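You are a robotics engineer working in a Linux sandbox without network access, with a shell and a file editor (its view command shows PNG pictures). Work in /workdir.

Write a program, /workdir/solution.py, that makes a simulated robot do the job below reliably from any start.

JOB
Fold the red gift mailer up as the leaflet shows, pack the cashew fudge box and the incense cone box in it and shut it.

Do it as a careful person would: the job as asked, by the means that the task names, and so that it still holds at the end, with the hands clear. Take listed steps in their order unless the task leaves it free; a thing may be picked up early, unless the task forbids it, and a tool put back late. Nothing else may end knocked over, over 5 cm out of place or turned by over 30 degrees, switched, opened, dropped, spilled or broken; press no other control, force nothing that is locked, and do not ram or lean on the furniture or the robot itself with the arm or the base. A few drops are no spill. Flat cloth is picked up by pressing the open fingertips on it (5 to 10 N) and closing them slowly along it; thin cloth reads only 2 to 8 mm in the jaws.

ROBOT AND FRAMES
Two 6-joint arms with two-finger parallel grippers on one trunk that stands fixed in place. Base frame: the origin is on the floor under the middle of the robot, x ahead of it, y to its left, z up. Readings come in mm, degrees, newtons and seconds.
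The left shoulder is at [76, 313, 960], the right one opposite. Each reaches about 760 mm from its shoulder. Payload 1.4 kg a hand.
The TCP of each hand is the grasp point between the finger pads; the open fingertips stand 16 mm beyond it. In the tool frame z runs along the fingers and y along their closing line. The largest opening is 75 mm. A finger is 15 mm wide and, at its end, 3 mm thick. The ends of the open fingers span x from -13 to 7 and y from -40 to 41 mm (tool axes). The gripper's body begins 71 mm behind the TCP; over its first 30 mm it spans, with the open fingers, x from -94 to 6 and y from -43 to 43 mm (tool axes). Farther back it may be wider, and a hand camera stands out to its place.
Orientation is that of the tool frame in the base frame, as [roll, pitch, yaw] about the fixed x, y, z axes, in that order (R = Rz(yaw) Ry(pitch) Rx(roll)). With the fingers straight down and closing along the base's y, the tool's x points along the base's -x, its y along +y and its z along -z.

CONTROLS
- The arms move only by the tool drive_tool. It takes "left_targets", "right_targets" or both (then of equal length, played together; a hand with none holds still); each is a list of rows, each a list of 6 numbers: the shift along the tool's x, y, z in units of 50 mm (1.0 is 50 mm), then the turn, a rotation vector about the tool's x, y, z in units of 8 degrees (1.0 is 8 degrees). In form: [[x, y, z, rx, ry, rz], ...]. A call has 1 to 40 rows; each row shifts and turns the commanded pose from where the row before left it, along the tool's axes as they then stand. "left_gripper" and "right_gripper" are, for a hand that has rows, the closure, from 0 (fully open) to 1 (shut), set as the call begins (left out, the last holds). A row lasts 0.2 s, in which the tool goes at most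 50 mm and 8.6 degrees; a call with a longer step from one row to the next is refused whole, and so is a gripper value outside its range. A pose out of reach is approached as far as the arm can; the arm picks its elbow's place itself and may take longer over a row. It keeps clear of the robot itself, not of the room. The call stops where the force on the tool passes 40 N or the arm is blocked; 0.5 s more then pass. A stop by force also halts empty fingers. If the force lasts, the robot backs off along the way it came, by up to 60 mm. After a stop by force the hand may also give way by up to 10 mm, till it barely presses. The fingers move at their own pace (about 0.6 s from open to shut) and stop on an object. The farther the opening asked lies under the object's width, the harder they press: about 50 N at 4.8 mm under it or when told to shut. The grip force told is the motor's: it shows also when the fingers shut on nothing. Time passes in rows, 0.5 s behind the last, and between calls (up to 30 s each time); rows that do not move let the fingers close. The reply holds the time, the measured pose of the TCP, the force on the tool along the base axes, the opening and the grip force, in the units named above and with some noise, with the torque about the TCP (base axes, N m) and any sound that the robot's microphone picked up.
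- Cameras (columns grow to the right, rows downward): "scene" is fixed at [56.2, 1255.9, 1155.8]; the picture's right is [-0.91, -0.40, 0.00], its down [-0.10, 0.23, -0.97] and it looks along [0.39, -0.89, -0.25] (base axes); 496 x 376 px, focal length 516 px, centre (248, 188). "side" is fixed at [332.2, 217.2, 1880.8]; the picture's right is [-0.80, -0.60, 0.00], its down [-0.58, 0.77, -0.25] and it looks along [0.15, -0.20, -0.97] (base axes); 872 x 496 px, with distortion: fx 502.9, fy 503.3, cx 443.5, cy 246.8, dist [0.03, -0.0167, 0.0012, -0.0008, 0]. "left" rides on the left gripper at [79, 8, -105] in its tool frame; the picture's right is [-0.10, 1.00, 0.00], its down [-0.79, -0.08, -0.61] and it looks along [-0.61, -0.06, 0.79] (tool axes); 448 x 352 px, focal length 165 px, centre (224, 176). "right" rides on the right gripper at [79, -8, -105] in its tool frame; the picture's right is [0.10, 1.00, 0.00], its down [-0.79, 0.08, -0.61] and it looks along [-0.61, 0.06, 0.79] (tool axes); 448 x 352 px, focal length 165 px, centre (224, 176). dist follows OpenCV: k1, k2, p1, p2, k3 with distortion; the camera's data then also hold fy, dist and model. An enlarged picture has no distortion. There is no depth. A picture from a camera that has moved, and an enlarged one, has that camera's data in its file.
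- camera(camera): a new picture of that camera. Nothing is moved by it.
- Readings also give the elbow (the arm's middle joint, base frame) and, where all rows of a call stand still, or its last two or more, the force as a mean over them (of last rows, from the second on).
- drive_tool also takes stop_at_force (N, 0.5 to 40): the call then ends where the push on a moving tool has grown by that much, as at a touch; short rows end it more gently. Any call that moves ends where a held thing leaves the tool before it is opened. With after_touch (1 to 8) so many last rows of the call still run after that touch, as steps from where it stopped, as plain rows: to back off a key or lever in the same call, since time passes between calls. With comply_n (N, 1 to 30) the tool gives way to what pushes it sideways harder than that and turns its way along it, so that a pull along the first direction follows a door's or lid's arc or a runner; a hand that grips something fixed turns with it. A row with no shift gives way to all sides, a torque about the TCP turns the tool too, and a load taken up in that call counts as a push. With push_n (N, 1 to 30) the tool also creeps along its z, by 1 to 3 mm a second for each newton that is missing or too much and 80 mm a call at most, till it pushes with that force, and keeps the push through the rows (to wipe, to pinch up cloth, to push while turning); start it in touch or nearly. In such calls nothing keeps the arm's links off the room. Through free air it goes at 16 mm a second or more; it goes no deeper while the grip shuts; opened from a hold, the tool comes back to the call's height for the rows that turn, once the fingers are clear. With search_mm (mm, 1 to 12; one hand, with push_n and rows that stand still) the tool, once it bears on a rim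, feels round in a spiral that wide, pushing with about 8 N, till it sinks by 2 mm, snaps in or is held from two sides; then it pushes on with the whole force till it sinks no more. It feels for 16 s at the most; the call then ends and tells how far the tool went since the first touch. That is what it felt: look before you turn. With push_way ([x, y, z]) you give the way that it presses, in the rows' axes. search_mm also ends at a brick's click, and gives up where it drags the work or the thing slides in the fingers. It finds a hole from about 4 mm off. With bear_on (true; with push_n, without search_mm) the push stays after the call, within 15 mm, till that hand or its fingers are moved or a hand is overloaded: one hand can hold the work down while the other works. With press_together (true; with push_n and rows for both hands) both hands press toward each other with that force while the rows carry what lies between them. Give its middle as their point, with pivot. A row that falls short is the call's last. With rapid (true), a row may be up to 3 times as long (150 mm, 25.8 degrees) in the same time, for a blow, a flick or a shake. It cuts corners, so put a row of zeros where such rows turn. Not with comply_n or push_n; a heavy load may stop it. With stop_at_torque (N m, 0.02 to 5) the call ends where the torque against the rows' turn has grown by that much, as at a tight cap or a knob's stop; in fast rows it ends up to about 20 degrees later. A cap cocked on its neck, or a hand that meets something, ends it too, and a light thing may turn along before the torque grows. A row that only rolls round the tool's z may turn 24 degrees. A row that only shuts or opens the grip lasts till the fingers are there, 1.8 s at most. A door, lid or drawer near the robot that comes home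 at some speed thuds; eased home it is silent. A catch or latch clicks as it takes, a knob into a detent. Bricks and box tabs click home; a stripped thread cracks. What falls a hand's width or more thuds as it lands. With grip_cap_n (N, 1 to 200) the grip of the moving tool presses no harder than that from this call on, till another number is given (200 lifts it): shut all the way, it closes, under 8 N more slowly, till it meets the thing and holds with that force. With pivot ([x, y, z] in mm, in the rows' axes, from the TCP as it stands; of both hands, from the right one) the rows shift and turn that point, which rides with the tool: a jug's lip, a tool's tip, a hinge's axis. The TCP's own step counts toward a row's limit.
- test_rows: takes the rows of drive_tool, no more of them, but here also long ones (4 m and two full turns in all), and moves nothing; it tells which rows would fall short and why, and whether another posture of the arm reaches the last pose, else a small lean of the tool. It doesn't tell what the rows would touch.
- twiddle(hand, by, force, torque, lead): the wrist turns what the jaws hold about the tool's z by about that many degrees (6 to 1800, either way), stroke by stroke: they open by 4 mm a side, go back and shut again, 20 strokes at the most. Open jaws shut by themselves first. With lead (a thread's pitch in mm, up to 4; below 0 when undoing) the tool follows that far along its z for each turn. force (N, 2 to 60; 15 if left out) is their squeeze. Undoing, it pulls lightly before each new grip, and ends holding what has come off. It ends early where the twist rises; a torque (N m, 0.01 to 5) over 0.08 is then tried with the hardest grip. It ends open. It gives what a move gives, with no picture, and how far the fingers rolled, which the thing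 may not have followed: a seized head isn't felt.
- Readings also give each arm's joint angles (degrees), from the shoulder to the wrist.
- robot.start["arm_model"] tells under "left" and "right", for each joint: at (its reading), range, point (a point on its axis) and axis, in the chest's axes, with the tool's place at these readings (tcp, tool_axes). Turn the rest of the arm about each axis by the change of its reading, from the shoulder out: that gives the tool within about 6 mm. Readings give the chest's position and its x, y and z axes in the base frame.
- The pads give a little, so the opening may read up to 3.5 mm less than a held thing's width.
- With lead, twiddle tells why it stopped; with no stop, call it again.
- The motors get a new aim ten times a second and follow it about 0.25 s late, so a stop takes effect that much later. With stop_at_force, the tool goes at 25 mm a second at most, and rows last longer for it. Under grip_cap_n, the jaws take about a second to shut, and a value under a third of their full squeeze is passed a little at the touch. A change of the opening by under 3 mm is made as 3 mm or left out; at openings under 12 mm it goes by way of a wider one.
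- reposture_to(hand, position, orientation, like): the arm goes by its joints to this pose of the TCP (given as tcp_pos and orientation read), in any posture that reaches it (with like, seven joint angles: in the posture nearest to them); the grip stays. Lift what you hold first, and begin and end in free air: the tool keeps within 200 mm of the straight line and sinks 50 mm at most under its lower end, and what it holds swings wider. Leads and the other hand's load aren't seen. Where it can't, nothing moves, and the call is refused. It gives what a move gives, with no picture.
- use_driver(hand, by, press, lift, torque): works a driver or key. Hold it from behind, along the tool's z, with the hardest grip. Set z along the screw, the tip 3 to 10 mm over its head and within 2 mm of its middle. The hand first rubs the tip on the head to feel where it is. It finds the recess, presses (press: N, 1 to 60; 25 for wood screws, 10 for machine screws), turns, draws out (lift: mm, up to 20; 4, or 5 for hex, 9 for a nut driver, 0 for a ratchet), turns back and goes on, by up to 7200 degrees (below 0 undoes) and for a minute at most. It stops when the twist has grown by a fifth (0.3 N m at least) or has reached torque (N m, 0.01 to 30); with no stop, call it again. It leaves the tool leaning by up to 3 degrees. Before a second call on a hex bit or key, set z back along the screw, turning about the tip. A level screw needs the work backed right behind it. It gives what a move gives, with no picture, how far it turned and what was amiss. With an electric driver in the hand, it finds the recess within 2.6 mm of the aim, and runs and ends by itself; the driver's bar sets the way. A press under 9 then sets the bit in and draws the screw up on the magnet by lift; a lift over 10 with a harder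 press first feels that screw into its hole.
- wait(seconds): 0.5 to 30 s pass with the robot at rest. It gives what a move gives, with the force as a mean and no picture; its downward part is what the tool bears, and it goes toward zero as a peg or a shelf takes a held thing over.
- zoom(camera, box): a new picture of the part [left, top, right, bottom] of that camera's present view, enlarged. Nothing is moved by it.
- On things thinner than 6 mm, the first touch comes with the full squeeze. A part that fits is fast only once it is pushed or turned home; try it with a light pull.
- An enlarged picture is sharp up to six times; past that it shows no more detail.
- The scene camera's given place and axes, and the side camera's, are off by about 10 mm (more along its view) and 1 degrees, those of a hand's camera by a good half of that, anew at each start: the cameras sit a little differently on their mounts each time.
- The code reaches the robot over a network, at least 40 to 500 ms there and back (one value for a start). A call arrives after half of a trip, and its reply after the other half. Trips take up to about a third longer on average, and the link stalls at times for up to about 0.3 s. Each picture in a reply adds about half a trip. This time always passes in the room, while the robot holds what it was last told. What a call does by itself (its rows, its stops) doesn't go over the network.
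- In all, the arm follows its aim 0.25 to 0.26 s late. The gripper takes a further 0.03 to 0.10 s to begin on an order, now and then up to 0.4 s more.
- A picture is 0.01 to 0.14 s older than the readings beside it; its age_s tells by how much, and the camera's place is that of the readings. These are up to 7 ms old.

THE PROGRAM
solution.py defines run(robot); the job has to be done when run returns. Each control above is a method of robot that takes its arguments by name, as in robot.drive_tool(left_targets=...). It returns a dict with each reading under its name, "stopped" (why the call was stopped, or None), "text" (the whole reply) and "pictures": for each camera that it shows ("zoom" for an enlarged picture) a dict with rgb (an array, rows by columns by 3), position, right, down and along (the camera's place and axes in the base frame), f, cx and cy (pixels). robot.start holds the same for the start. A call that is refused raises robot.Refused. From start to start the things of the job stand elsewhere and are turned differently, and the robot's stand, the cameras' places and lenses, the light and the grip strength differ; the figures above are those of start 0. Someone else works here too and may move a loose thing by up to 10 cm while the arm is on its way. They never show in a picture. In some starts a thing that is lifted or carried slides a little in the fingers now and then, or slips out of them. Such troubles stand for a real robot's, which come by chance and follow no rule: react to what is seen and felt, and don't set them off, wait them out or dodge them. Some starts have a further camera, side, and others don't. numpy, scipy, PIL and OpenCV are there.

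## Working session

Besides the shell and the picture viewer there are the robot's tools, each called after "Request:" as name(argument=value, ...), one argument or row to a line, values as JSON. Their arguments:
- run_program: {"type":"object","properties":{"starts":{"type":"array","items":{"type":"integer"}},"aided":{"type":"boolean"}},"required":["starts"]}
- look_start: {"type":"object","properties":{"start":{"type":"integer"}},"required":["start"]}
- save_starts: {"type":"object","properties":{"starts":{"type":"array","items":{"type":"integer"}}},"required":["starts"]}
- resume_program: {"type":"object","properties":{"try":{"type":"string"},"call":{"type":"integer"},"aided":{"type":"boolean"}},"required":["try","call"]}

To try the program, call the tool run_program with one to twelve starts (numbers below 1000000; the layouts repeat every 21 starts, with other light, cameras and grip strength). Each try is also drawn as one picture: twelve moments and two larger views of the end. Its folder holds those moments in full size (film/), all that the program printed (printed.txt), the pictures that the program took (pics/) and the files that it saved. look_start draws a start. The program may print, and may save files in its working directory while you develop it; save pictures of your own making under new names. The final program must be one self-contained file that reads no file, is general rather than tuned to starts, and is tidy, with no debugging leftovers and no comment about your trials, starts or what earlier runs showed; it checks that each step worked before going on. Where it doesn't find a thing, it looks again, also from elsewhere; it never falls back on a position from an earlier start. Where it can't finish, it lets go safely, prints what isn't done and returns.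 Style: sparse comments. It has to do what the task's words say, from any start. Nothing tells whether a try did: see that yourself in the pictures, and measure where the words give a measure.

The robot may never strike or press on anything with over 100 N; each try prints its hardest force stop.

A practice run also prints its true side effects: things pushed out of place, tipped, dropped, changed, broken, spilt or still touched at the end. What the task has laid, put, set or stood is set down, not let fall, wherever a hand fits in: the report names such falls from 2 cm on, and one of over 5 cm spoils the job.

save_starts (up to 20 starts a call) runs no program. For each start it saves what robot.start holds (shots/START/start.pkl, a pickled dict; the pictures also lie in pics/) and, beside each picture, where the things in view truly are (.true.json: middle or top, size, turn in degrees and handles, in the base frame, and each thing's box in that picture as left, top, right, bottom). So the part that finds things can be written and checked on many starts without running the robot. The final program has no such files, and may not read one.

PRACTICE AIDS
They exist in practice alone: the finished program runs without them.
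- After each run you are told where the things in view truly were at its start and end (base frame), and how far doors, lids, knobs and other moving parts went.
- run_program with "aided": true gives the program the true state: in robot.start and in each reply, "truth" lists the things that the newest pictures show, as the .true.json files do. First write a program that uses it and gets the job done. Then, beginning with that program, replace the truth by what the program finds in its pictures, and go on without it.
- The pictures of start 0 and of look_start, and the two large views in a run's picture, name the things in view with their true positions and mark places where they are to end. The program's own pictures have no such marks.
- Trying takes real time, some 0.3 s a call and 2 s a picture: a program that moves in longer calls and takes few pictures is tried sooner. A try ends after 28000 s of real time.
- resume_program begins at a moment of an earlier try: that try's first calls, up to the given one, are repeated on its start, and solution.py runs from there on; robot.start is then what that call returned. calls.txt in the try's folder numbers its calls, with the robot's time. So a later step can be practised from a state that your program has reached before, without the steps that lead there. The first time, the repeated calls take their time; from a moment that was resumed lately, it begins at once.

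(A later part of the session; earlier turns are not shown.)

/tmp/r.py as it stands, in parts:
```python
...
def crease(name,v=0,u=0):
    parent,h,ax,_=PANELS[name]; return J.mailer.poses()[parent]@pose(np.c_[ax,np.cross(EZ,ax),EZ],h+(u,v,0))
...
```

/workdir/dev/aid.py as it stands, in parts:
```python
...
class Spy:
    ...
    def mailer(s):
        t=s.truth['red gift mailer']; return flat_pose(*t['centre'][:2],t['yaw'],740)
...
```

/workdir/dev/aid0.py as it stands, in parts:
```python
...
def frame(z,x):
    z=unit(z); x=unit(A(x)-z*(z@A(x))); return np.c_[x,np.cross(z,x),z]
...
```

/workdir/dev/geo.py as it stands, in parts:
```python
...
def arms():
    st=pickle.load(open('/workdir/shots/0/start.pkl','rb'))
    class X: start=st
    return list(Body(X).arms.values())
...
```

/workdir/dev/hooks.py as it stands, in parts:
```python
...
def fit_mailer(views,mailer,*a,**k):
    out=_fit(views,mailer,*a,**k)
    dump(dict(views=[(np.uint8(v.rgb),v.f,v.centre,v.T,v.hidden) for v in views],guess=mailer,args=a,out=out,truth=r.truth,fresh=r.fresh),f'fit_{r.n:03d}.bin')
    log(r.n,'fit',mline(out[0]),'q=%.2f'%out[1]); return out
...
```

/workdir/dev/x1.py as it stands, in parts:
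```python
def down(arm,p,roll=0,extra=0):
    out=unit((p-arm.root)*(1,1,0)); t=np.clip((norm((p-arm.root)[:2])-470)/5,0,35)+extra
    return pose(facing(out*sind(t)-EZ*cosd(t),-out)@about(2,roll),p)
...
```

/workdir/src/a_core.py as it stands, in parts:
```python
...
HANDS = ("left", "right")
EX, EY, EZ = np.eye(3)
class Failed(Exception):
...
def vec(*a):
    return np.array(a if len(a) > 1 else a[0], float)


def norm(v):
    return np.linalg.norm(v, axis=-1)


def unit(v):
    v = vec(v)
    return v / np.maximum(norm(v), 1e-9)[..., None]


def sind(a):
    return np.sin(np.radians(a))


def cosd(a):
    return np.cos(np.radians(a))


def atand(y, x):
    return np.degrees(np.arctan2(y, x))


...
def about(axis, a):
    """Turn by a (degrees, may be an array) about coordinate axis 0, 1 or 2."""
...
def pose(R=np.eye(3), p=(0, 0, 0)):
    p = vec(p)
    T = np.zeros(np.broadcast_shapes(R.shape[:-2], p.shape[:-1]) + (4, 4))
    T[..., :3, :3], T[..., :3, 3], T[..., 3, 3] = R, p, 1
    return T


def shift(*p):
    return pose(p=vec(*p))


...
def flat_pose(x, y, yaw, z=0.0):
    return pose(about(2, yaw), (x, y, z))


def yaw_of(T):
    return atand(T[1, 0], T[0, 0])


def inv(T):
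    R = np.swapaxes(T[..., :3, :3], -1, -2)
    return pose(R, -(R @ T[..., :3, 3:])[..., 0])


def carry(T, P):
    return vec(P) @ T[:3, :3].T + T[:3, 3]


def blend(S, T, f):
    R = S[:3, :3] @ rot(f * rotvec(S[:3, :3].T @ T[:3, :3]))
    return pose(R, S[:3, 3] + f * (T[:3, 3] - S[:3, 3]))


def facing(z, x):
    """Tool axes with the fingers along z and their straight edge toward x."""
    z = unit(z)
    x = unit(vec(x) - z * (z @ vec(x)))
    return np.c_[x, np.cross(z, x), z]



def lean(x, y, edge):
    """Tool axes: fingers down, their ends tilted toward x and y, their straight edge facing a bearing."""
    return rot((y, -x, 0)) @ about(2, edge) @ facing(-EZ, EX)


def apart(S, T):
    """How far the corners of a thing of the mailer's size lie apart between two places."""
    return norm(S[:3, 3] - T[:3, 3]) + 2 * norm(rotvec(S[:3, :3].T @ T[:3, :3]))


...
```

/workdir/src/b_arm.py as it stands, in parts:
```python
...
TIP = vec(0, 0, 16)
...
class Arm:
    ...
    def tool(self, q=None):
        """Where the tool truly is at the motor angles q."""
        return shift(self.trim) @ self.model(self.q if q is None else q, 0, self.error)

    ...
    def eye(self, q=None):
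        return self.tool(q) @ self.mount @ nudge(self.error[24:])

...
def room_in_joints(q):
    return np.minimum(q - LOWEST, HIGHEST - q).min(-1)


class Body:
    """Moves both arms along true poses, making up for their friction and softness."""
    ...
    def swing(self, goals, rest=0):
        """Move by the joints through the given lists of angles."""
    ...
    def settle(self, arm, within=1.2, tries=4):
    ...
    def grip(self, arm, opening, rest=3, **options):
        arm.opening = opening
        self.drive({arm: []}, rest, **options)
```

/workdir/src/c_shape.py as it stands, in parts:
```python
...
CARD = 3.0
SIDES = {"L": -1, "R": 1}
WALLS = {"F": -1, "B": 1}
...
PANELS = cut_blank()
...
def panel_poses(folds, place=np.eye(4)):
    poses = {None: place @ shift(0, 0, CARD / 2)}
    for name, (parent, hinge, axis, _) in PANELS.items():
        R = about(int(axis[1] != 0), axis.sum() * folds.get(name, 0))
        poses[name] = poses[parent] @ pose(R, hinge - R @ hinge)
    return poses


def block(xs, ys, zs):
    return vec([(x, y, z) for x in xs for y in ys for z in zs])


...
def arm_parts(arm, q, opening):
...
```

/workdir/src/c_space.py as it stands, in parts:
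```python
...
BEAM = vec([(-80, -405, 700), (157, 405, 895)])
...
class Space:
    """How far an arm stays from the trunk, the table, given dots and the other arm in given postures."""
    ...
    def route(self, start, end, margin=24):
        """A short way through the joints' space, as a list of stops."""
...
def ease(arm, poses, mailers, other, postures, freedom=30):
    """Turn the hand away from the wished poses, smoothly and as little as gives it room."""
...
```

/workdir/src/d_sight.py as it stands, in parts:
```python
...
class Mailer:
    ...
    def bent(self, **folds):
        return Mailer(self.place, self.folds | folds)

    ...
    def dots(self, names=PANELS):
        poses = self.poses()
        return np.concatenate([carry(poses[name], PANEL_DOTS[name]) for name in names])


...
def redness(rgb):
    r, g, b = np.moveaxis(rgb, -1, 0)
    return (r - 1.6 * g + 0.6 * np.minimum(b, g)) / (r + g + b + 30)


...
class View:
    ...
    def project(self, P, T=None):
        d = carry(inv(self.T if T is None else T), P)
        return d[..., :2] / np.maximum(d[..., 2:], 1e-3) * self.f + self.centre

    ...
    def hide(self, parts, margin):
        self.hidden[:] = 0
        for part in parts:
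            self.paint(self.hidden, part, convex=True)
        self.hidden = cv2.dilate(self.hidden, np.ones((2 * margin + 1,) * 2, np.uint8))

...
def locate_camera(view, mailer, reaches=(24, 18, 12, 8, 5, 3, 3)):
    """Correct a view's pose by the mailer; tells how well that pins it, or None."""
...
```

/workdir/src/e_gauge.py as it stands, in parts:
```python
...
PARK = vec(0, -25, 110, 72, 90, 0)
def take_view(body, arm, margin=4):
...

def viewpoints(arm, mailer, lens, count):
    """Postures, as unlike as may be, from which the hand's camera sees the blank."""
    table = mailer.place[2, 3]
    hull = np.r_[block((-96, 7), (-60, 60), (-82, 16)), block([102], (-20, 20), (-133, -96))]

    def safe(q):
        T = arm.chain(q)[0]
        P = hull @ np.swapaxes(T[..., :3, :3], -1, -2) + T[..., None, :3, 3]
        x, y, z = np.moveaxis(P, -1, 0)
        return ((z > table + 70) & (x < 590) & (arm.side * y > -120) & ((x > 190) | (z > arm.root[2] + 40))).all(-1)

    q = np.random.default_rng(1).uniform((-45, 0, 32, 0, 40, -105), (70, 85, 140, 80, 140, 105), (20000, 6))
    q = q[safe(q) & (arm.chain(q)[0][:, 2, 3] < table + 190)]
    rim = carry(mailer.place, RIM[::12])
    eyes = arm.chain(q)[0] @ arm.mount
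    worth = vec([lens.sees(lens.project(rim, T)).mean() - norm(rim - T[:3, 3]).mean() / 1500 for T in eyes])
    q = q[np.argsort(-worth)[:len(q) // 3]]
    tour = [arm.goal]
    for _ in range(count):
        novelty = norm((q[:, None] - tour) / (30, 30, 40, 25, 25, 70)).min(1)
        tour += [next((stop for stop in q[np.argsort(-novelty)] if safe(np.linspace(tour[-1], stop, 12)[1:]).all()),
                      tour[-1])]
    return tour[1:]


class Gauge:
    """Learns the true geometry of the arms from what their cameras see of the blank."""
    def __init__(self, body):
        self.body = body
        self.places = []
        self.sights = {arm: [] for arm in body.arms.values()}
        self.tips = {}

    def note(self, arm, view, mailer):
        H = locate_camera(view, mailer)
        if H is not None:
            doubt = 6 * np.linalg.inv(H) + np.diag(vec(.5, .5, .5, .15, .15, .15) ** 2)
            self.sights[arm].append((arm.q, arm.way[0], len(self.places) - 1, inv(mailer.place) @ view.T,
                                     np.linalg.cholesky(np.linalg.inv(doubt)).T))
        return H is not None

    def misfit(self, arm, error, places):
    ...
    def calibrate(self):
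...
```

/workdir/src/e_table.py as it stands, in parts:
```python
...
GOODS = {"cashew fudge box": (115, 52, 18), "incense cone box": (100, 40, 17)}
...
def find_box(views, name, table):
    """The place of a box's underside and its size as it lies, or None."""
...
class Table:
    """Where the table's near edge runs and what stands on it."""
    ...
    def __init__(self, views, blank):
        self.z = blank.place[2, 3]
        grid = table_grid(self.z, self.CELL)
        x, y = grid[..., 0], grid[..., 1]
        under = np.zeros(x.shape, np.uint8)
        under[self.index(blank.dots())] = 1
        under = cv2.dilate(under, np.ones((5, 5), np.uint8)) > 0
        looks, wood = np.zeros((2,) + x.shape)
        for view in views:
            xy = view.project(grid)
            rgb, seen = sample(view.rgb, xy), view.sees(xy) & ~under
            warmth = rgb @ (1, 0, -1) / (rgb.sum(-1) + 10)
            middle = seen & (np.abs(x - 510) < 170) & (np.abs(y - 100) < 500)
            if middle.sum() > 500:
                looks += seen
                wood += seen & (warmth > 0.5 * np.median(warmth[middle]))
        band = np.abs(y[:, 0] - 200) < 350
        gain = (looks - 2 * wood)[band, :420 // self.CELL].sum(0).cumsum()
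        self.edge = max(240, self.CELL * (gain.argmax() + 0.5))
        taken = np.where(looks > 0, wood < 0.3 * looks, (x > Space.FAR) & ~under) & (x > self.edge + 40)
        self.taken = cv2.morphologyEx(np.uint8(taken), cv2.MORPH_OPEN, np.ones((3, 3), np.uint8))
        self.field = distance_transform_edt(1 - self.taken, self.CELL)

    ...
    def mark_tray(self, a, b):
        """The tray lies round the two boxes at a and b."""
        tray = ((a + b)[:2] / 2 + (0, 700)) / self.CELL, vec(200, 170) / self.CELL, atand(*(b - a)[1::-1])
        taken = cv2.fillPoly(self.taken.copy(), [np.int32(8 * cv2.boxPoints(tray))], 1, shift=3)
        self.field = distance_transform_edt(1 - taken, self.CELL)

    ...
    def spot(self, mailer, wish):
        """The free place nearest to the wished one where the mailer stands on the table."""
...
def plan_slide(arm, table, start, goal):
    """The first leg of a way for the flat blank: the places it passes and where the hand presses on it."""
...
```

View /tmp/m.png

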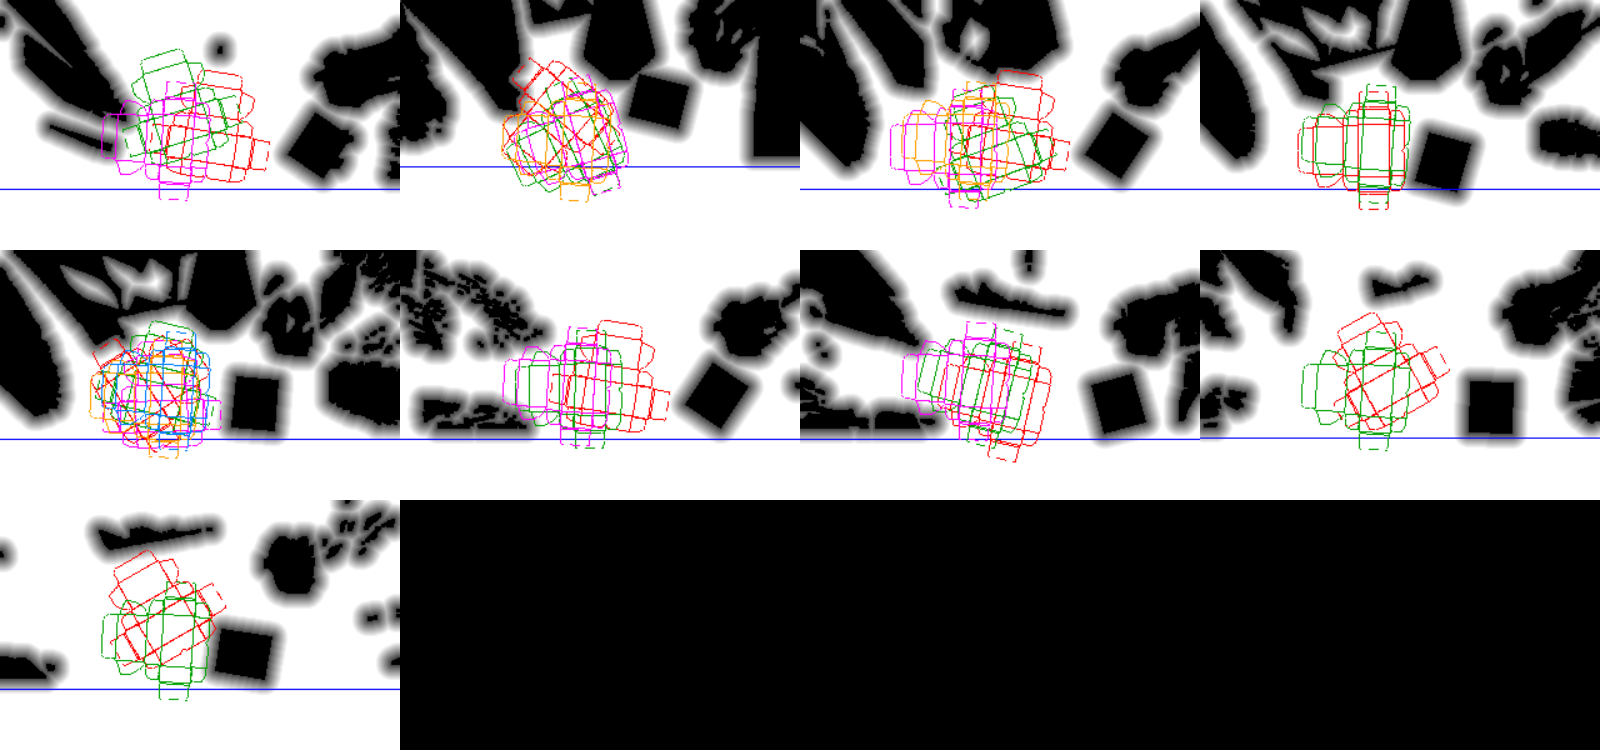

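```bash
cd /workdir && python3 - <<'E'
p='src/e_table.py'; s=open(p).read()
s=s.replace('''        looks, wood = np.zeros((2,) + x.shape)
''','''        looks, wood, cold = np.zeros((3,) + x.shape)
''').replace('''                wood += seen & (warmth > 0.5 * np.median(warmth[middle]))
''','''                wood += seen & (warmth > 0.5 * np.median(warmth[middle])) & (redness(rgb) < 0.12)
                cold += seen & (warmth < -0.08)
''').replace('''        taken = np.where(looks > 0, wood < 0.3 * looks, (x > Space.FAR) & ~under) & (x > self.edge + 40)
''','''        taken = ((wood <= 0.25 * looks) & (x > Space.FAR) & ~under) | ((cold > 0.7 * looks) & (x > self.edge + 40))
''')
open(p,'w').write(s)
p='src/e_gauge.py'; s=open(p).read()
s=s.replace('''def viewpoints(''','''class FixedCamera:
    def __init__(self, body, name):
        self.body, self.name = body, name
        self.lens = View(body.robot.start["pictures"][name])
        self.error = np.eye(4)

    def view(self, points):
        """An enlarged view that holds the points."""
        size = vec(self.lens.hidden.shape[::-1])
        xy = np.clip(self.lens.project(points, self.error @ self.lens.T), 0, size)
        half = size / 2 * np.clip(((np.ptp(xy, axis=0) + 40) / size).max(), 0.2, 1)
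        middle = np.clip((xy.min(0) + xy.max(0)) / 2, half, size - half)
        box = np.r_[middle - half, middle + half].astype(int).tolist()
        view = View(self.body.robot.zoom(camera=self.name, box=box)["pictures"]["zoom"])
        view.T = self.error @ view.T
        view.hide([part for arm in self.body.arms.values() for part in arm_parts(arm, arm.q, arm.width)]
                  + [block(*BEAM.T[:2], (830, 895))], 5)
        return view

    def align(self, blank):
        view = self.view(blank.dots())
        given = view.T
        if locate_camera(view, blank, (60, 45, 32, 22, 14, 8, 5, 4)) is None:
            return False
        self.error = view.T @ inv(given) @ self.error
        return True


def viewpoints(''')
s=s.replace('''        self.tips = {}

''','''        self.tips = {}
        self.views = []

''').replace('''                                     np.linalg.cholesky(np.linalg.inv(doubt)).T))
''','''                                     np.linalg.cholesky(np.linalg.inv(doubt)).T))
            self.views.append(view)
''')
open(p,'w').write(s)
E
cat > src/f_job.py <<'E'


# -------------------------------------------------- work on the mailer, in its frame

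def at(p, R, force=(0, 0, 0)):
    return pose(R, p), vec(force)


class Flap:
    """A fingertip's poses and forces in polar coordinates about a crease."""

    def __init__(self, arm, folds, name, along):
        parent, hinge, axis, _ = PANELS[name]
        self.arm = arm
        self.frame = panel_poses(folds)[parent] @ pose(facing(EZ, axis), hinge + along * np.abs(axis))
        self.axes = self.frame[:3, :3]

    def polar(self, angle, radius, R, inward=0, across=0, up=0):
        _, out, round_ = (self.axes @ about(0, angle)).T
        return at(self.frame[:3, 3] + radius * out + up * EZ, R, across * round_ - inward * out)

    def arc(self, angle, radius, hand, inward=0, across=0, up=0):
        """hand: tilt toward the crease, dip of one corner of the fingertip, turn."""
        tilt, dip, turn = (*hand, 0, 0)[:3]
        R = about(2, -turn * self.arm.side) @ lean(0, -tilt, 90 + 90 * self.arm.side) @ about(1, dip)
        return self.polar(angle, radius, self.axes @ R, inward, across, up)


class Bench:
    """Looking at the mailer, reaching it and holding it."""

    def __init__(self, robot):
        self.body = Body(robot)
        self.left, self.right = self.body.left, self.body.right
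        self.mailer = self.table = self.holder = None
        self.cameras = []

    def views(self):
        return ([take_view(self.body, arm) for arm in self.body.arms.values()]
                + [camera.view(self.mailer.dots()) for camera in self.cameras])

    def look(self, **expected):
        self.mailer.folds |= expected
        self.mailer, share = fit_mailer(self.views(), self.mailer, dict.fromkeys(expected, 20))
        return self.mailer.folds

    def world(self, stop):
        T, force = stop if isinstance(stop, tuple) else (stop, np.zeros(3))
        return self.mailer.place @ T, self.mailer.place[:3, :3] @ force

    def where(self, arm, q=None):
        return inv(self.mailer.place) @ arm.tool(q) @ shift(arm.point)

    def read(self, flap):
        _, y, z = carry(inv(flap.frame), self.where(flap.arm)[:3, 3])
        return atand(z, y), np.hypot(y, z)

    def move(self, arm, *way, **pace):
        self.body.move(arm, *map(self.world, way), **pace)

    def follow(self, arm, *way, **pace):
        self.body.follow(arm, *map(self.world, way), **pace)

    def go(self, arm, q):
        if np.abs(q - arm.goal).max() > 0.5 or abs(arm.width - arm.opening) > 5:
            other = self.body.other(arm)
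            space = Space(arm, self.table.z, self.mailer.dots(), other, [other.goal])
            self.body.swing({arm: space.route(arm.goal, q)}, rest=1)

    def travel(self, arm, stop):
        """Bring the arm's working point to a pose through free air."""
        end = arm.angles(self.world(stop)[0] @ shift(-arm.point))
        if room_in_joints(end) < -3:
            raise Failed(f"a place is beyond the {arm.name} arm's reach")
        self.go(arm, end)

    def approach(self, *stops):
        """Travel to the mailer, and after it if it has been moved meanwhile."""
        for _ in range(3):
            before = self.mailer.place
            for arm, stop in stops:
                self.travel(arm, stop)
            self.look()
            if apart(before, self.mailer.place) < 14:
                return
            if apart(before, self.mailer.place) > 50:
                break
        raise Failed("the mailer has been moved")

    def press_on(self, arm, spot, R, force):
        self.move(arm, at((*spot, 12), R), at((*spot, 4), R, (0, 0, -5)), at((*spot, 4), R, force))

    def lift_off(self, arm, *way, up=90):
        T = self.where(arm)
        self.move(arm, (T, arm.force * (0, 0, 0.7)), T, *(way or [shift(0, 0, up) @ T]))

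    def pinch(self, arm, T, opening, back):
        arm.opening, arm.point = opening, TIP
        self.approach((arm, T @ shift(0, 0, -back)))
        self.move(arm, T, step=8)
        self.body.grip(arm, 0, 4)
        if not 1 < arm.width < 6:
            raise Failed("the card is not in the jaws")

    def let_go(self, arm, opening=40, back=55):
        self.body.grip(arm, opening)
        self.move(arm, self.where(arm, arm.goal) @ shift(0, 0, -back))

    def clamp(self, arm, bear=15):
        """Hold the mailer down by its front wall."""
        if self.holder is not arm:
            self.unclamp()
            self.stand_by(self.body.other(arm))
            self.pinch(arm, CLAMPS[arm.name], 40, 50)
            self.holder = arm
        if abs(arm.force[2] + bear) > 1:
            self.move(arm, (self.where(arm, arm.goal), -bear * EZ))

    def unclamp(self):
        if self.holder:
            self.clamp(self.holder, 0)
            arm, self.holder = self.holder, None
            self.let_go(arm)

    def stand_by(self, arm):
        """Clear the middle of the box for the other hand, and watch it."""
        if norm(arm.goal - PARK) > 5:
            arm.point = TIP
            self.travel(arm, WATCH[arm.name])

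    def tow(self, arm, wish):
        goal = self.table.spot(self.mailer, wish)
        if apart(self.mailer.place, goal) > 28:
            self.clamp(arm, 0)
            self.go(self.body.other(arm), PARK)
            hold = self.where(arm, arm.goal)
            self.body.move(arm, *[blend(self.mailer.place, goal, f) @ hold for f in np.linspace(0, 1, 7)],
                           step=10, turn=5)
            self.mailer.place = goal
            self.look()

    def back_off(self):
        """Let go of everything and take both hands away."""
        for arm in sorted(self.body.arms.values(), key=lambda arm: norm(arm.force)):
            if norm(arm.goal - PARK) > 5:
                with contextlib.suppress(Failed):
                    T = self.where(arm)
                    self.move(arm, T)
                    self.body.grip(arm, min(75, arm.width + 20))
                    arm.load = arm.load[:0]
                    self.move(arm, T @ shift(0, 0, -30))
                    self.move(arm, shift(0, 0, 20) @ T @ shift(0, 0, -60))
                arm.opening = 75
                with contextlib.suppress(Failed):
                    self.go(arm, PARK)
        self.holder = None


CLAMPS = {"left": pose(lean(15, 0, 180), (-55, -61.5, 40)), "right": pose(lean(-28, 0, 0), (45, -61.5, 40))}
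WATCH = {"left": pose(lean(15, 0, 180), (-165, -25, 150)), "right": pose(lean(-28, 0, 0), (220, -10, 170))}
E
cat > src/g_steps.py <<'E'


# --------------------------------------------------------------- the steps

# Where the arms reach the mailer best for each kind of work: x, y and turn.
FOR_WALLS, FOR_EARS, FOR_ROLLING = (433, 188, -4), (375, 268, -95), (400, 202, -92)
FOR_PACKING, FOR_SHUTTING = (380, 160, -120), (435, 200, -10)
FOR_WINGS = {"L": (415, 195, -80), "R": (415, 200, -92)}

# The hand's lean at each angle of a flap that it folds.
LEANS = {
    "earFL": [(-62, 10, 25, 15), (-20, 12, 30, 12), (20, 20, 27, 3), (70, 30, 10, 0), (110, 30, -3, -10),
              (155, 27, -13, -30)],
    "earBL": [(-62, 20, -5, -110), (-20, 22, -8, -100), (20, 38, 3, -75), (70, 38, 16, -60), (110, 34, 26, -43),
              (155, 28, 39, -28)],
    "earFR": [(-62, -14, 20, 0), (-20, -17, 26, 0), (20, -35, 30, 0), (70, -48, 15, -25), (110, -48, 3, -45),
              (155, -46, -8, -55)],
    "earBR": [(-62, -50, -10, -90), (-20, -45, -13, -90), (20, -41, 0, -105), (70, -40, 10, -120),
              (110, -35, 25, -135), (155, -31, 42, -138)],
    "wingL": [(-30, 20, -8, -75), (0, 25, -10, -75), (40, 28, -5, -60), (80, 28, 5, -45), (120, 25, 18, -30),
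              (145, 25, 28, -15), (170, 25, 35, -15)],
    "wingR": [(-30, -40, -10, -150), (0, -45, -15, -150), (40, -35, -5, -150), (80, -28, 5, -150),
              (120, -25, 20, -140), (145, -25, 30, -135), (170, -30, 40, -145)]}


def lean_at(name, angle):
    angles, *columns = vec(LEANS[name]).T
    return lean(*[np.interp(angle, angles, column) for column in columns])


class Job(Bench):
    """Each step tells whether it has worked; attempt counts its repeats."""

    def hand_of(self, name):
        return self.left if name[-1] == "L" else self.right

    def survey(self, attempt):
        gauge = Gauge(self.body)
        self.mailer = gauge.calibrate()
        cameras = [FixedCamera(self.body, name) for name in self.body.robot.start["pictures"] if name not in HANDS]
        self.cameras = [camera for camera in cameras if camera.align(self.mailer)]
        wide = [camera.view(block((220, 850), (-480, 600), [self.mailer.place[2, 3]])) for camera in self.cameras]
        self.table = Table(gauge.views + 3 * wide, self.mailer)
        boxes = [find_box(gauge.views[:2] + wide, name, self.table.z) for name in GOODS]
        if all(boxes):
            self.table.mark_tray(*[place[:3, 3] for place, _ in boxes])
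        return True

    def slide_blank(self, attempt):
        arm, goal = self.left, self.table.spot(self.mailer, FOR_WALLS)
        for _ in range(5):
            if apart(self.mailer.place, goal) < 20 + 6 * attempt:
                return True
            leg, pad = plan_slide(arm, self.table, self.mailer.place, goal)
            arm.opening, arm.point = 75, TIP
            self.approach((arm, shift(0, 0, 65) @ pad))
            if apart(self.mailer.place, leg[0]) > 12:
                continue
            self.move(arm, shift(0, 0, 8) @ pad, (pad, -20 * EZ))
            way = leg @ pad
            ahead = unit(np.gradient(way[:, :3, 3], axis=0))
            self.body.move(arm, *zip(way, 7.5 * ahead - 20 * EZ), step=4)
            T = arm.tool() @ shift(TIP) @ inv(pad)
            self.mailer.place = flat_pose(*T[:2, 3], yaw_of(T), self.table.z)
            self.lift_off(arm)
            self.look()
        return False

    def ready(self, flap, length):
        flap.arm.opening, flap.arm.point = 75, vec(-5, 37.5 * flap.arm.side, 16)
        return flap.arm, flap.arc(0, length + 8, (5,), up=60)

    def scoop(self, flap, length, attempt):
        """Raise a flat flap's edge by friction and tilt one fingertip in under it."""
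        arm, hand, push = flap.arm, (4.5, 0, 6), 5 + 0.8 * attempt
        self.move(arm, self.ready(flap, length)[1], flap.arc(0, length + 7, hand, up=6))
        self.move(arm, *[flap.arc(0, length + gap, hand, force, -2, -1.5) for gap, force in ((7, 0), (1, 3), (-1, push))],
                  step=3)
        edge, lift = self.read(flap)[1], (push, 0.65 + 0.3 * attempt, 12.5)
        self.move(arm, flap.arc(0, edge, hand, push), flap.arc(0, edge, hand, *lift), step=3)
        for hand in ((3, -25, 8), (15, -25, 0), (30, -24, -6), (46, -20, -10)):
            self.move(arm, flap.arc(0, edge, hand, *lift), turn=3)
        angle, radius = self.read(flap)
        if radius * cosd(angle) > edge - 5:
            raise Failed("the fingertip did not get under the edge")

    def crease_front(self, attempt):
        arm, other, R = self.right, self.left, lean(0, -30, 180)
        flap = Flap(arm, {}, "F", -70)
        if not self.slide_blank(attempt + 1):
            return False
        other.opening, other.point = 0, TIP
        self.approach((other, at((-60, 80, 70), R)), self.ready(flap, 63))
        self.press_on(other, (-60, 80), R, (0, -3, -20))
        self.scoop(flap, 63, attempt)
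        self.move(arm, flap.arc(0, 57, (54, -20, -8), 2, 0.7, 14), flap.arc(0, 48, (56, -15, -5), 1.5, 0.7, 12),
                  flap.arc(0, 47, (54, -12, -4), up=6), step=4, turn=3)
        self.lift_off(other, at((-60, 80, 38), R), at((-60, 5, 40), R))
        self.press_on(other, (-60, 5), R, (0, -3, -22))
        self.move(arm, flap.arc(15, 49, (50, -12, -4), 1, 5), step=4, turn=3)
        for force in (6, 8, 10, 12):
            self.move(arm, flap.arc(28, 52, (50, -8, -3), 1, force), step=4, turn=3)
            if self.read(flap)[0] > 26:
                break
        self.move(arm, flap.arc(45, 50, (50, -6), 0, 4.5), flap.arc(10, 55, (48,)), flap.arc(10, 75, (48,)),
                  flap.arc(40, 110, (40,)), step=6)
        self.lift_off(other)
        return self.look(F=25)["F"] > 13

    def crease_back(self, attempt):
        arm, other, R = self.left, self.right, lean(0, 52, 180)
        flap = Flap(arm, {}, "B", -40)
        other.opening, other.point = 0, TIP
        self.approach(self.ready(flap, 239.3), (other, at((-40, -22, 70), R)))
        self.press_on(other, (-40, -22), R, (0, 3, -22))
        self.scoop(flap, 239.3, attempt)
        self.move(arm, flap.arc(8, 236, (50, -20, -8), 2, 1.5), flap.arc(20, 230, (52, -25, -3), 1.5, 2),
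                  flap.arc(35, 222, (50, -25), 1, 2), flap.arc(50, 220, (45, -25), 0, 1),
                  flap.arc(68, 220, (45, -25), 0, 1), step=8, turn=3)
        self.move(arm, *[flap.arc(a, 220, (48, -25)) for a in (55, 40, 20)], flap.arc(20, 265, (48, -25)))
        self.lift_off(other, up=50)
        return self.look(B=33)["B"] > 18

    def crank(self, flap, angles, radius, hand, force):
        """Push a wall round, harder where it trails."""
        for angle in angles:
            for _ in range(3):
                self.move(flap.arm, flap.arc(angle, radius, hand(angle), 0, force), step=7)
                lag = angle - self.read(flap)[0]
                force = np.clip(force + 0.15 * np.radians(lag) * radius, 0, 11)
                if lag < 15:
                    break

    def overfold(self, flap, radius, hand, top, slant):
        """Press a wall far past upright, so that it springs back to upright."""
        force, angle, way = 10, 138, flap.axes @ (0, -sind(slant), -cosd(slant))
        while angle < top - 1 and force < 32:
            force = min(force + np.clip((top - angle) / 2, 2, 6), 32)
            self.move(flap.arm, (flap.arc(min(angle + 6, top), radius, hand)[0], force * way), rest=1)
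            angle, reached = self.read(flap)
            if not radius - 20 < reached < radius + 15:
                break
        self.move(flap.arm, (flap.arc(145, radius, hand)[0], 7 * way))

    def raise_back(self, attempt):
        arm, other, R, hand = self.left, self.right, lean(0, 52, 180), (50, -33)
        flap, start = Flap(arm, {}, "B", -40), self.mailer.folds["B"]
        if start < 60:
            way = [flap.arc(start - 12, 265, hand)]
            way += [flap.arc(a, 215, hand, 0, max(a - 20, 0) / 60) for a in np.linspace(start - 12, 92, 8)]
        else:
            way = [flap.arc(min(start, 90) - 18, 140, hand)]
        arm.opening, other.opening, arm.point, other.point = 0, 0, TIP, TIP
        self.approach((arm, way[0]), (other, at((-40, -40, 55), R)))
        self.press_on(other, (-40, -40), R, (0, 3, -20))
        self.move(arm, *way, flap.arc(90, 140, hand, 1, 2), flap.arc(88, 56, hand, 2, 4))
        self.crank(flap, (100, 115, 130), 53, lambda a: (95 - a / 2, a / 4 - 42), 4.5)
        self.move(arm, (flap.arc(135, 53, (28, -9))[0], vec(0, -3.3, -9)))
        self.lift_off(other, at((-40, -75, 38), R), at((-40, -150, 70), lean(0, 58, 180)),
                      at((20, -235, 80), lean(0, 40, 180)))
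        self.mailer.folds["B"] = 145
        self.go(other, PARK)
        self.overfold(flap, 53, (20, -5), 162 + 4 * attempt, 18)
        self.move(arm, *[flap.arc(a, 55, (90 - a / 2, -15), (a - 85) / 25, (a - 85) / 16) for a in (130, 115, 100, 85)],
                  flap.arc(62, 65, (50, -20)), step=6)
        self.move(arm, self.where(arm, arm.goal) @ shift(0, 0, -60))
        return self.look(B=92, earBL=-40, earBR=-40)["B"] > 89 - 3 * attempt

    def raise_front(self, attempt):
        arm, other, R = self.right, self.left, lean(11, 5, 180)
        flap, start = Flap(arm, {}, "F", -25), min(self.mailer.folds["F"], 85)
        low = max(8, start - 17)
        arm.opening, other.opening, arm.point, other.point = 0, 0, TIP, TIP
        self.approach((arm, flap.arc(max(40, low), 110, (45,))), (other, at((-62, 12, 75), R)))
        self.press_on(other, (-62, 12), R, (0, -2, -20))
        self.move(arm, flap.arc(low + 4, 78, (48,)), flap.arc(low - 1, 72, (48,)), flap.arc(low + 1, 58, (48,)))
        self.move(arm, flap.arc(low + 2, 50, (51, -4)))
        self.crank(flap, np.arange(136, low + 10, -18)[::-1], 48, lambda a: (52, -4), 4.5 if start < 50 else 2)
        self.move(arm, (flap.arc(141, 50, (50, -4))[0], vec(0, 4, -11)))
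        self.lift_off(other, at((-75, 5, 80), R), at((-140, 0, 130), lean(5, 2, 180)))
        self.overfold(flap, 48, (34, -4), 162 + 4 * attempt, 13)
        self.move(arm, *[flap.arc(a, 50, (40, -4), (a - 85) / 25, (a - 85) / 14) for a in (130, 115, 100, 85)],
                  flap.arc(60, 55, (40,)), step=6)
        self.move(arm, flap.arc(60, 110, (30,)))
        return self.look(F=88, earFL=-35, earFR=-35)["F"] > 84 - 3 * attempt

    def eased(self, arm, name, angles, way):
        other, start = self.body.other(arm), self.mailer.folds[name]
        poses = ease(arm, [self.world(stop)[0] for stop in way],
                     [self.mailer.bent(**{name: max(a + 8, start)}) for a in angles], other, [other.goal])
        return [(T, force) for T, (_, force) in zip(inv(self.mailer.place) @ poses, way)]

    def fold_ear(self, attempt, name):
        arm = self.hand_of(name)
        self.tow(self.left, FOR_EARS)
        self.clamp(self.body.other(arm))
        folds, top = self.mailer.folds, 160 + 3 * attempt
        start = min(folds[name], 90)

        def stop(a, radius, height):
            flap = Flap(arm, folds, name, WALLS[name[-2]] * (61.5 + height))
            return flap.polar(a, radius, lean_at(name, a), across=np.clip((a - start) / 50, 0, 1))

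        angles = np.r_[start - 30, np.arange(top, start - 25, -20)[::-1]]
        arm.opening, arm.point = 0, TIP
        way = self.eased(arm, name, angles, [stop(start - 30, 47, 38)] + [
            stop(a, np.interp(a, (20, 100), (43, 38)), np.interp(a, (20, 65, top), (13, 21, 10))) for a in angles[1:]])
        self.travel(arm, way[0])
        self.follow(arm, *way[1:])
        back = [shift(0, 0, max(way[-1][0][2, 3] - T[2, 3], -5) * (a > 85)) @ T
                for a, (T, _) in zip(angles, way) if a > 45][::-1]
        self.move(arm, *back, shift(0, 0, 60) @ back[-1] @ shift(0, 0, -20))
        return self.look(**{name: 88})[name] > 76 - 7 * attempt

    def crease_side(self, attempt, side):
        arm, name = self.hand_of(side), "outer" + side
        other, flap = self.body.other(arm), Flap(arm, {}, name, 0)
        self.tow(self.left, FOR_EARS)
        self.clamp(other)
        self.move(other, (self.where(other, other.goal), vec(2.5 * SIDES[side], 0, -17)))
        self.approach(self.ready(flap, 131.6))
        self.scoop(flap, 131.6, attempt)
        self.move(arm, flap.arc(9, 127, (50, -20, -8), 2, 1.5), flap.arc(20, 118, (52, -25, -3), 1.5, 2),
                  flap.arc(35, 114, (50, -25), 1, 2),
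                  *[flap.arc(a, 112, (tilt, -25), 0, 1.5) for a, tilt in ((50, 45), (70, 32), (88, 25))], step=8, turn=3)
        self.move(arm, flap.arc(70, 112, (30, -25)), flap.arc(50, 112, (45, -25)), flap.arc(33, 114, (52, -25)),
                  flap.arc(33, 152, (50, -25)), step=10)
        return self.look(**{name: 42})[name] > 22

    def roll_side(self, attempt, side):
        """Stand the outer wall up, roll the inner wall over the ears and squeeze till both tabs click."""
        arm, s = self.hand_of(side), SIDES[side]
        self.tow(self.left, FOR_ROLLING)
        self.clamp(self.body.other(arm))

        def stop(inside, z, tilt=0, push=0, down=0, v=-8):
            return at((s * (103.2 - inside), v, z), about(1, s * tilt) @ lean(0, 26, -90), (-s * push, 0, -down))

        def jaws(opening):
            arm.opening, arm.point = opening, vec(0, s * opening / 2, 16)

        low, tilt = min(self.mailer.folds["outer" + side], 55) - 11, 12 * (s > 0)
        jaws(56)
        self.travel(arm, stop(-145, 110, 25))
        self.move(arm, stop(-146 * cosd(low - 3), 146 * sind(low - 3), 28), stop(-116 * cosd(low), 116 * sind(low), 28),
                  stop(-76, 82, 28, 0.3, -0.3), stop(-44, 100, 24, 0.6), stop(-8, 105, 18, 1, 0.5), step=9)
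        self.follow(arm, stop(10, 104, 14, 2.2, 2), stop(24, 98, 8 + tilt / 2, 2.8, 3.5), stop(35, 88, 4 + tilt, 2, 4),
                    stop(41, 76, tilt, 1, 4), stop(42, 65, tilt, 0, 4), most=5, step=5)
        for a in (115, 135, 150, 162):
            jaws(11 + 35 * sind(a))
            self.move(arm, stop(8 + 35 * sind(a), 68 + 35 * cosd(a), tilt * sind(a), 0, 4 * sind(a)), rest=1, step=5)
        self.body.heard, arm.point = "", TIP
        for z in (19, 35) * 3:
            arm.opening = 28
            self.move(arm, stop(5, z, v=-2), step=8, rest=1)
            self.body.grip(arm, 8, 5)
            self.move(arm, stop(3.5, z - 8, down=11, v=-2), step=3, rest=1)
            self.move(arm, stop(3.5, z - 4, v=-2))
            if self.body.heard.count("click") > 1:
                break
        self.body.grip(arm, 36)
        self.move(arm, stop(3.5, 110, v=-2))
        folds = self.look(**{"outer" + side: 90, "top" + side: 81, "inner" + side: 98.5})
        return folds["outer" + side] > 80

    def pack(self, attempt, name):
        arm = self.right
        self.tow(arm, FOR_PACKING)
        self.unclamp()
        hold, size = self.pick(arm, name)
        v, roll = (21, 21) if "fudge" in name else (-24, -9)

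        def stop(z, force=0):
            p = (0, v - (roll > 0) * z / 7, CARD + z + size[1] / 2 * abs(sind(roll)) + size[2] / 2 * cosd(roll))
            return pose(about(0, roll), p) @ shift(0, 0, -size[2] / 2) @ hold, -force * EZ

        self.approach((arm, stop(85)))
        self.move(arm, stop(30), stop(6), step=8)
        self.body.settle(arm)
        self.move(arm, stop(0, 3), step=3)
        arm.load = arm.load[:0]
        self.body.grip(arm, size[1] + 6, 4, grip_cap_n=200)
        self.move(arm, stop(20), stop(85), step=8)
        return True

    def seek(self, arm, name):
        found = find_box([take_view(self.body, arm)], name, self.table.z)
        if not found:
            raise Failed(f"the {name} is not to be seen")
        return found

    def pick(self, arm, name):
        """Take a box across its width; gives the hand's pose on it and its size."""
        arm.opening, arm.point = 75, TIP
        self.go(arm, PARK)
        place, size = self.seek(arm, name)
        for _ in range(4):
            options = [(flat_pose(0, 0, half), pose(lean(-tilt, 0, 0), (-4, 0, size[2] - 10.5)))
                       for tilt in (24, 30, 36, 42) for half in (0, 180)]
            rooms = [room_in_joints(arm.angles(shift([0 * EZ, 60 * EZ]) @ place @ turn @ hold @ shift(-TIP))).min()
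                     for turn, hold in options]
            turn, hold = options[np.minimum(rooms, 10).argmax()]
            self.travel(arm, inv(self.mailer.place) @ shift(0, 0, 55) @ place @ turn @ hold)
            before = place @ turn
            place, size = self.seek(arm, name)
            place = min(place, place @ flat_pose(0, 0, 180), key=lambda T: apart(T, before))
            if apart(place, before) < 20:
                break
        self.body.move(arm, shift(0, 0, 30) @ place @ hold, step=8)
        self.body.settle(arm)
        self.body.move(arm, place @ hold, step=8)
        self.body.settle(arm)
        self.body.grip(arm, 0, 7, grip_cap_n=12)
        if abs(arm.width - size[1]) > 6:
            raise Failed(f"the {name} is not in the jaws")
        arm.load = np.c_[carry(shift(TIP) @ inv(hold), block(np.linspace(-45, 45, 5), (-14, 14), [9])), [15] * 10]
        self.body.move(arm, shift(0, 0, 60) @ place @ hold)
        return hold, size

    def fold_wing(self, attempt, side):
        arm, name = self.hand_of(side), "wing" + side
        self.tow(self.body.other(arm), FOR_WINGS[side])
        self.clamp(self.body.other(arm))
        folds = self.mailer.folds
        angles = np.r_[-30, -30, np.linspace(0, 165 + 2 * attempt, 12)]
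        arm.opening, arm.point = 0, TIP
        way = self.eased(arm, name, angles, [
            Flap(arm, folds, name, 174.6 + 40 * (i == 0)).polar(a, 38, lean_at(name, a), np.interp(a, (0, 30, 60, 90), (0, 1, 1, 0)),
                                                                np.interp(a, (0, 30, 60), (0, 4, 3)))
            for i, a in enumerate(angles)])
        self.travel(arm, way[0])
        self.follow(arm, *way[1:], most=4)
        self.move(arm, (way[-1][0], 2 * way[-1][1]), rest=1)
        back = [T for a, (T, _) in zip(angles, way) if a > 50][::-1]
        self.move(arm, *back, back[-1] @ shift(0, 0, -40))
        return self.look(**{name: 92})[name] > 86 - 4 * attempt

    def fold_tuck(self, attempt):
        arm = self.left
        self.tow(arm, FOR_SHUTTING)
        self.unclamp()

        def hold(angle):
            return panel_poses(self.mailer.folds | {"tuck": angle})["tuck"] @ pose(
                facing((sind(48), -cosd(48), 0), -EY), (-15, 270, 0))

        self.pinch(arm, hold(self.mailer.folds["tuck"]), 45, 60)
        self.move(arm, *[(hold(a), vec(0, back, -8)) for a, back in ((0, 0), (25, 2.5), (50, 1.5), (80, 1.5))], turn=4)
        self.move(arm, (hold(60), vec(0, 0.5, -6)), hold(44))
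        self.let_go(arm, 30, 60)
        return self.look(tuck=40)["tuck"] > 24

    def shut_lid(self, attempt):
        """One finger bends the tuck in, the other pushes the lid; the hand carries both down."""
        arm, tuck = self.left, self.mailer.folds["tuck"]

        def on(panel, reach, lid, bend, roll, press=0, off=0):
            T = panel_poses(self.mailer.folds | {"lid": lid, "tuck": bend})[panel]
            return at(carry(T, PANELS[panel][1] + (-15, reach, -2.5 - off)), about(0, -roll) @ lean(20, 0, 180),
                      press * T[:3, 2])

        def jaws(opening, finger):
            arm.opening, arm.point = opening, vec(6, finger * opening / 2, 16)

        jaws(75, -1)
        self.approach((arm, on("tuck", 44, 0, tuck, 35, off=25)))
        self.follow(arm, on("tuck", 44, 0, tuck, 35), on("tuck", 42, 10, tuck + 6, 35, 2.5),
                    on("tuck", 40, 14, 68, 35, 5), on("tuck", 39, 10, 92, 35, 6), on("tuck", 39, 7, 110, 35, 5.5))
        jaws(49, -1)
        self.move(arm, on("tuck", 39, 7, 113, 35, 5.5), rest=2)
        self.follow(arm, *[(on("tuck", 39, lid, 116, max(42 - lid, -33))[0], vec(0, back, -down)) for lid, back, down in (
            (16, -0.5, 6), (26, -1.5, 6.5), (38, -0.5, 6), (50, 0.5, 5.5), (60, 1, 5), (68, 1, 4.5), (78, 0.5, 4.5))])
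        jaws(49, 1)
        reach = norm(self.where(arm)[1:3, 3] - (61.5, 64.6))
        for opening, lid, roll in ((49, 76, -18), (58, 77, 0), (75, 78, 4)):
            jaws(opening, 1)
            self.move(arm, on("lid", reach, lid, 0, roll, 6.5), turn=4, rest=1)
        self.move(arm, on("lid", reach, 90, 0, 4, 7), on("lid", reach, 90, 0, 4, 14), step=4, rest=1)
        self.lift_off(arm)
        return self.look(lid=90, tuck=89)["lid"] > 84

    def steps(self):
        return [("find the blank", self.survey), ("lay the blank ready", self.slide_blank),
                ("crease the front wall", self.crease_front), ("crease the back wall", self.crease_back),
                ("stand the back wall up", self.raise_back), ("stand the front wall up", self.raise_front),
                *[(f"fold the {wall} {hand} ear in", self.fold_ear, "ear" + (wall[0] + hand[0]).upper())
                  for hand in HANDS[::-1] for wall in ("back", "front")],
                ("fold the left wall up", self.crease_side, "L"), ("fold the right wall up", self.crease_side, "R"),
                ("lock the right wall", self.roll_side, "R"), ("lock the left wall", self.roll_side, "L"),
                *[("pack the " + name, self.pack, name) for name in GOODS],
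                ("fold the left wing", self.fold_wing, "L"), ("fold the right wing", self.fold_wing, "R"),
                ("fold the tuck flap", self.fold_tuck), ("shut the lid", self.shut_lid)]

    def carry_out(self, title, step, *details):
        for attempt in range(4):
            try:
                if step(attempt, *details):
                    return True
            except Failed as trouble:
                print(f"{title}: {trouble}")
                self.back_off()
        return False


def run(robot):
    job = Job(robot)
    steps = job.steps()
    while steps and job.carry_out(*steps[0]):
        steps.pop(0)
    job.back_off()
    if steps:
        print("Not done: " + ", ".join(step[0] for step in steps))
E
sed -i '1s/^/import contextlib\n\n/' src/a_core.py
```

```text
(no output)
```

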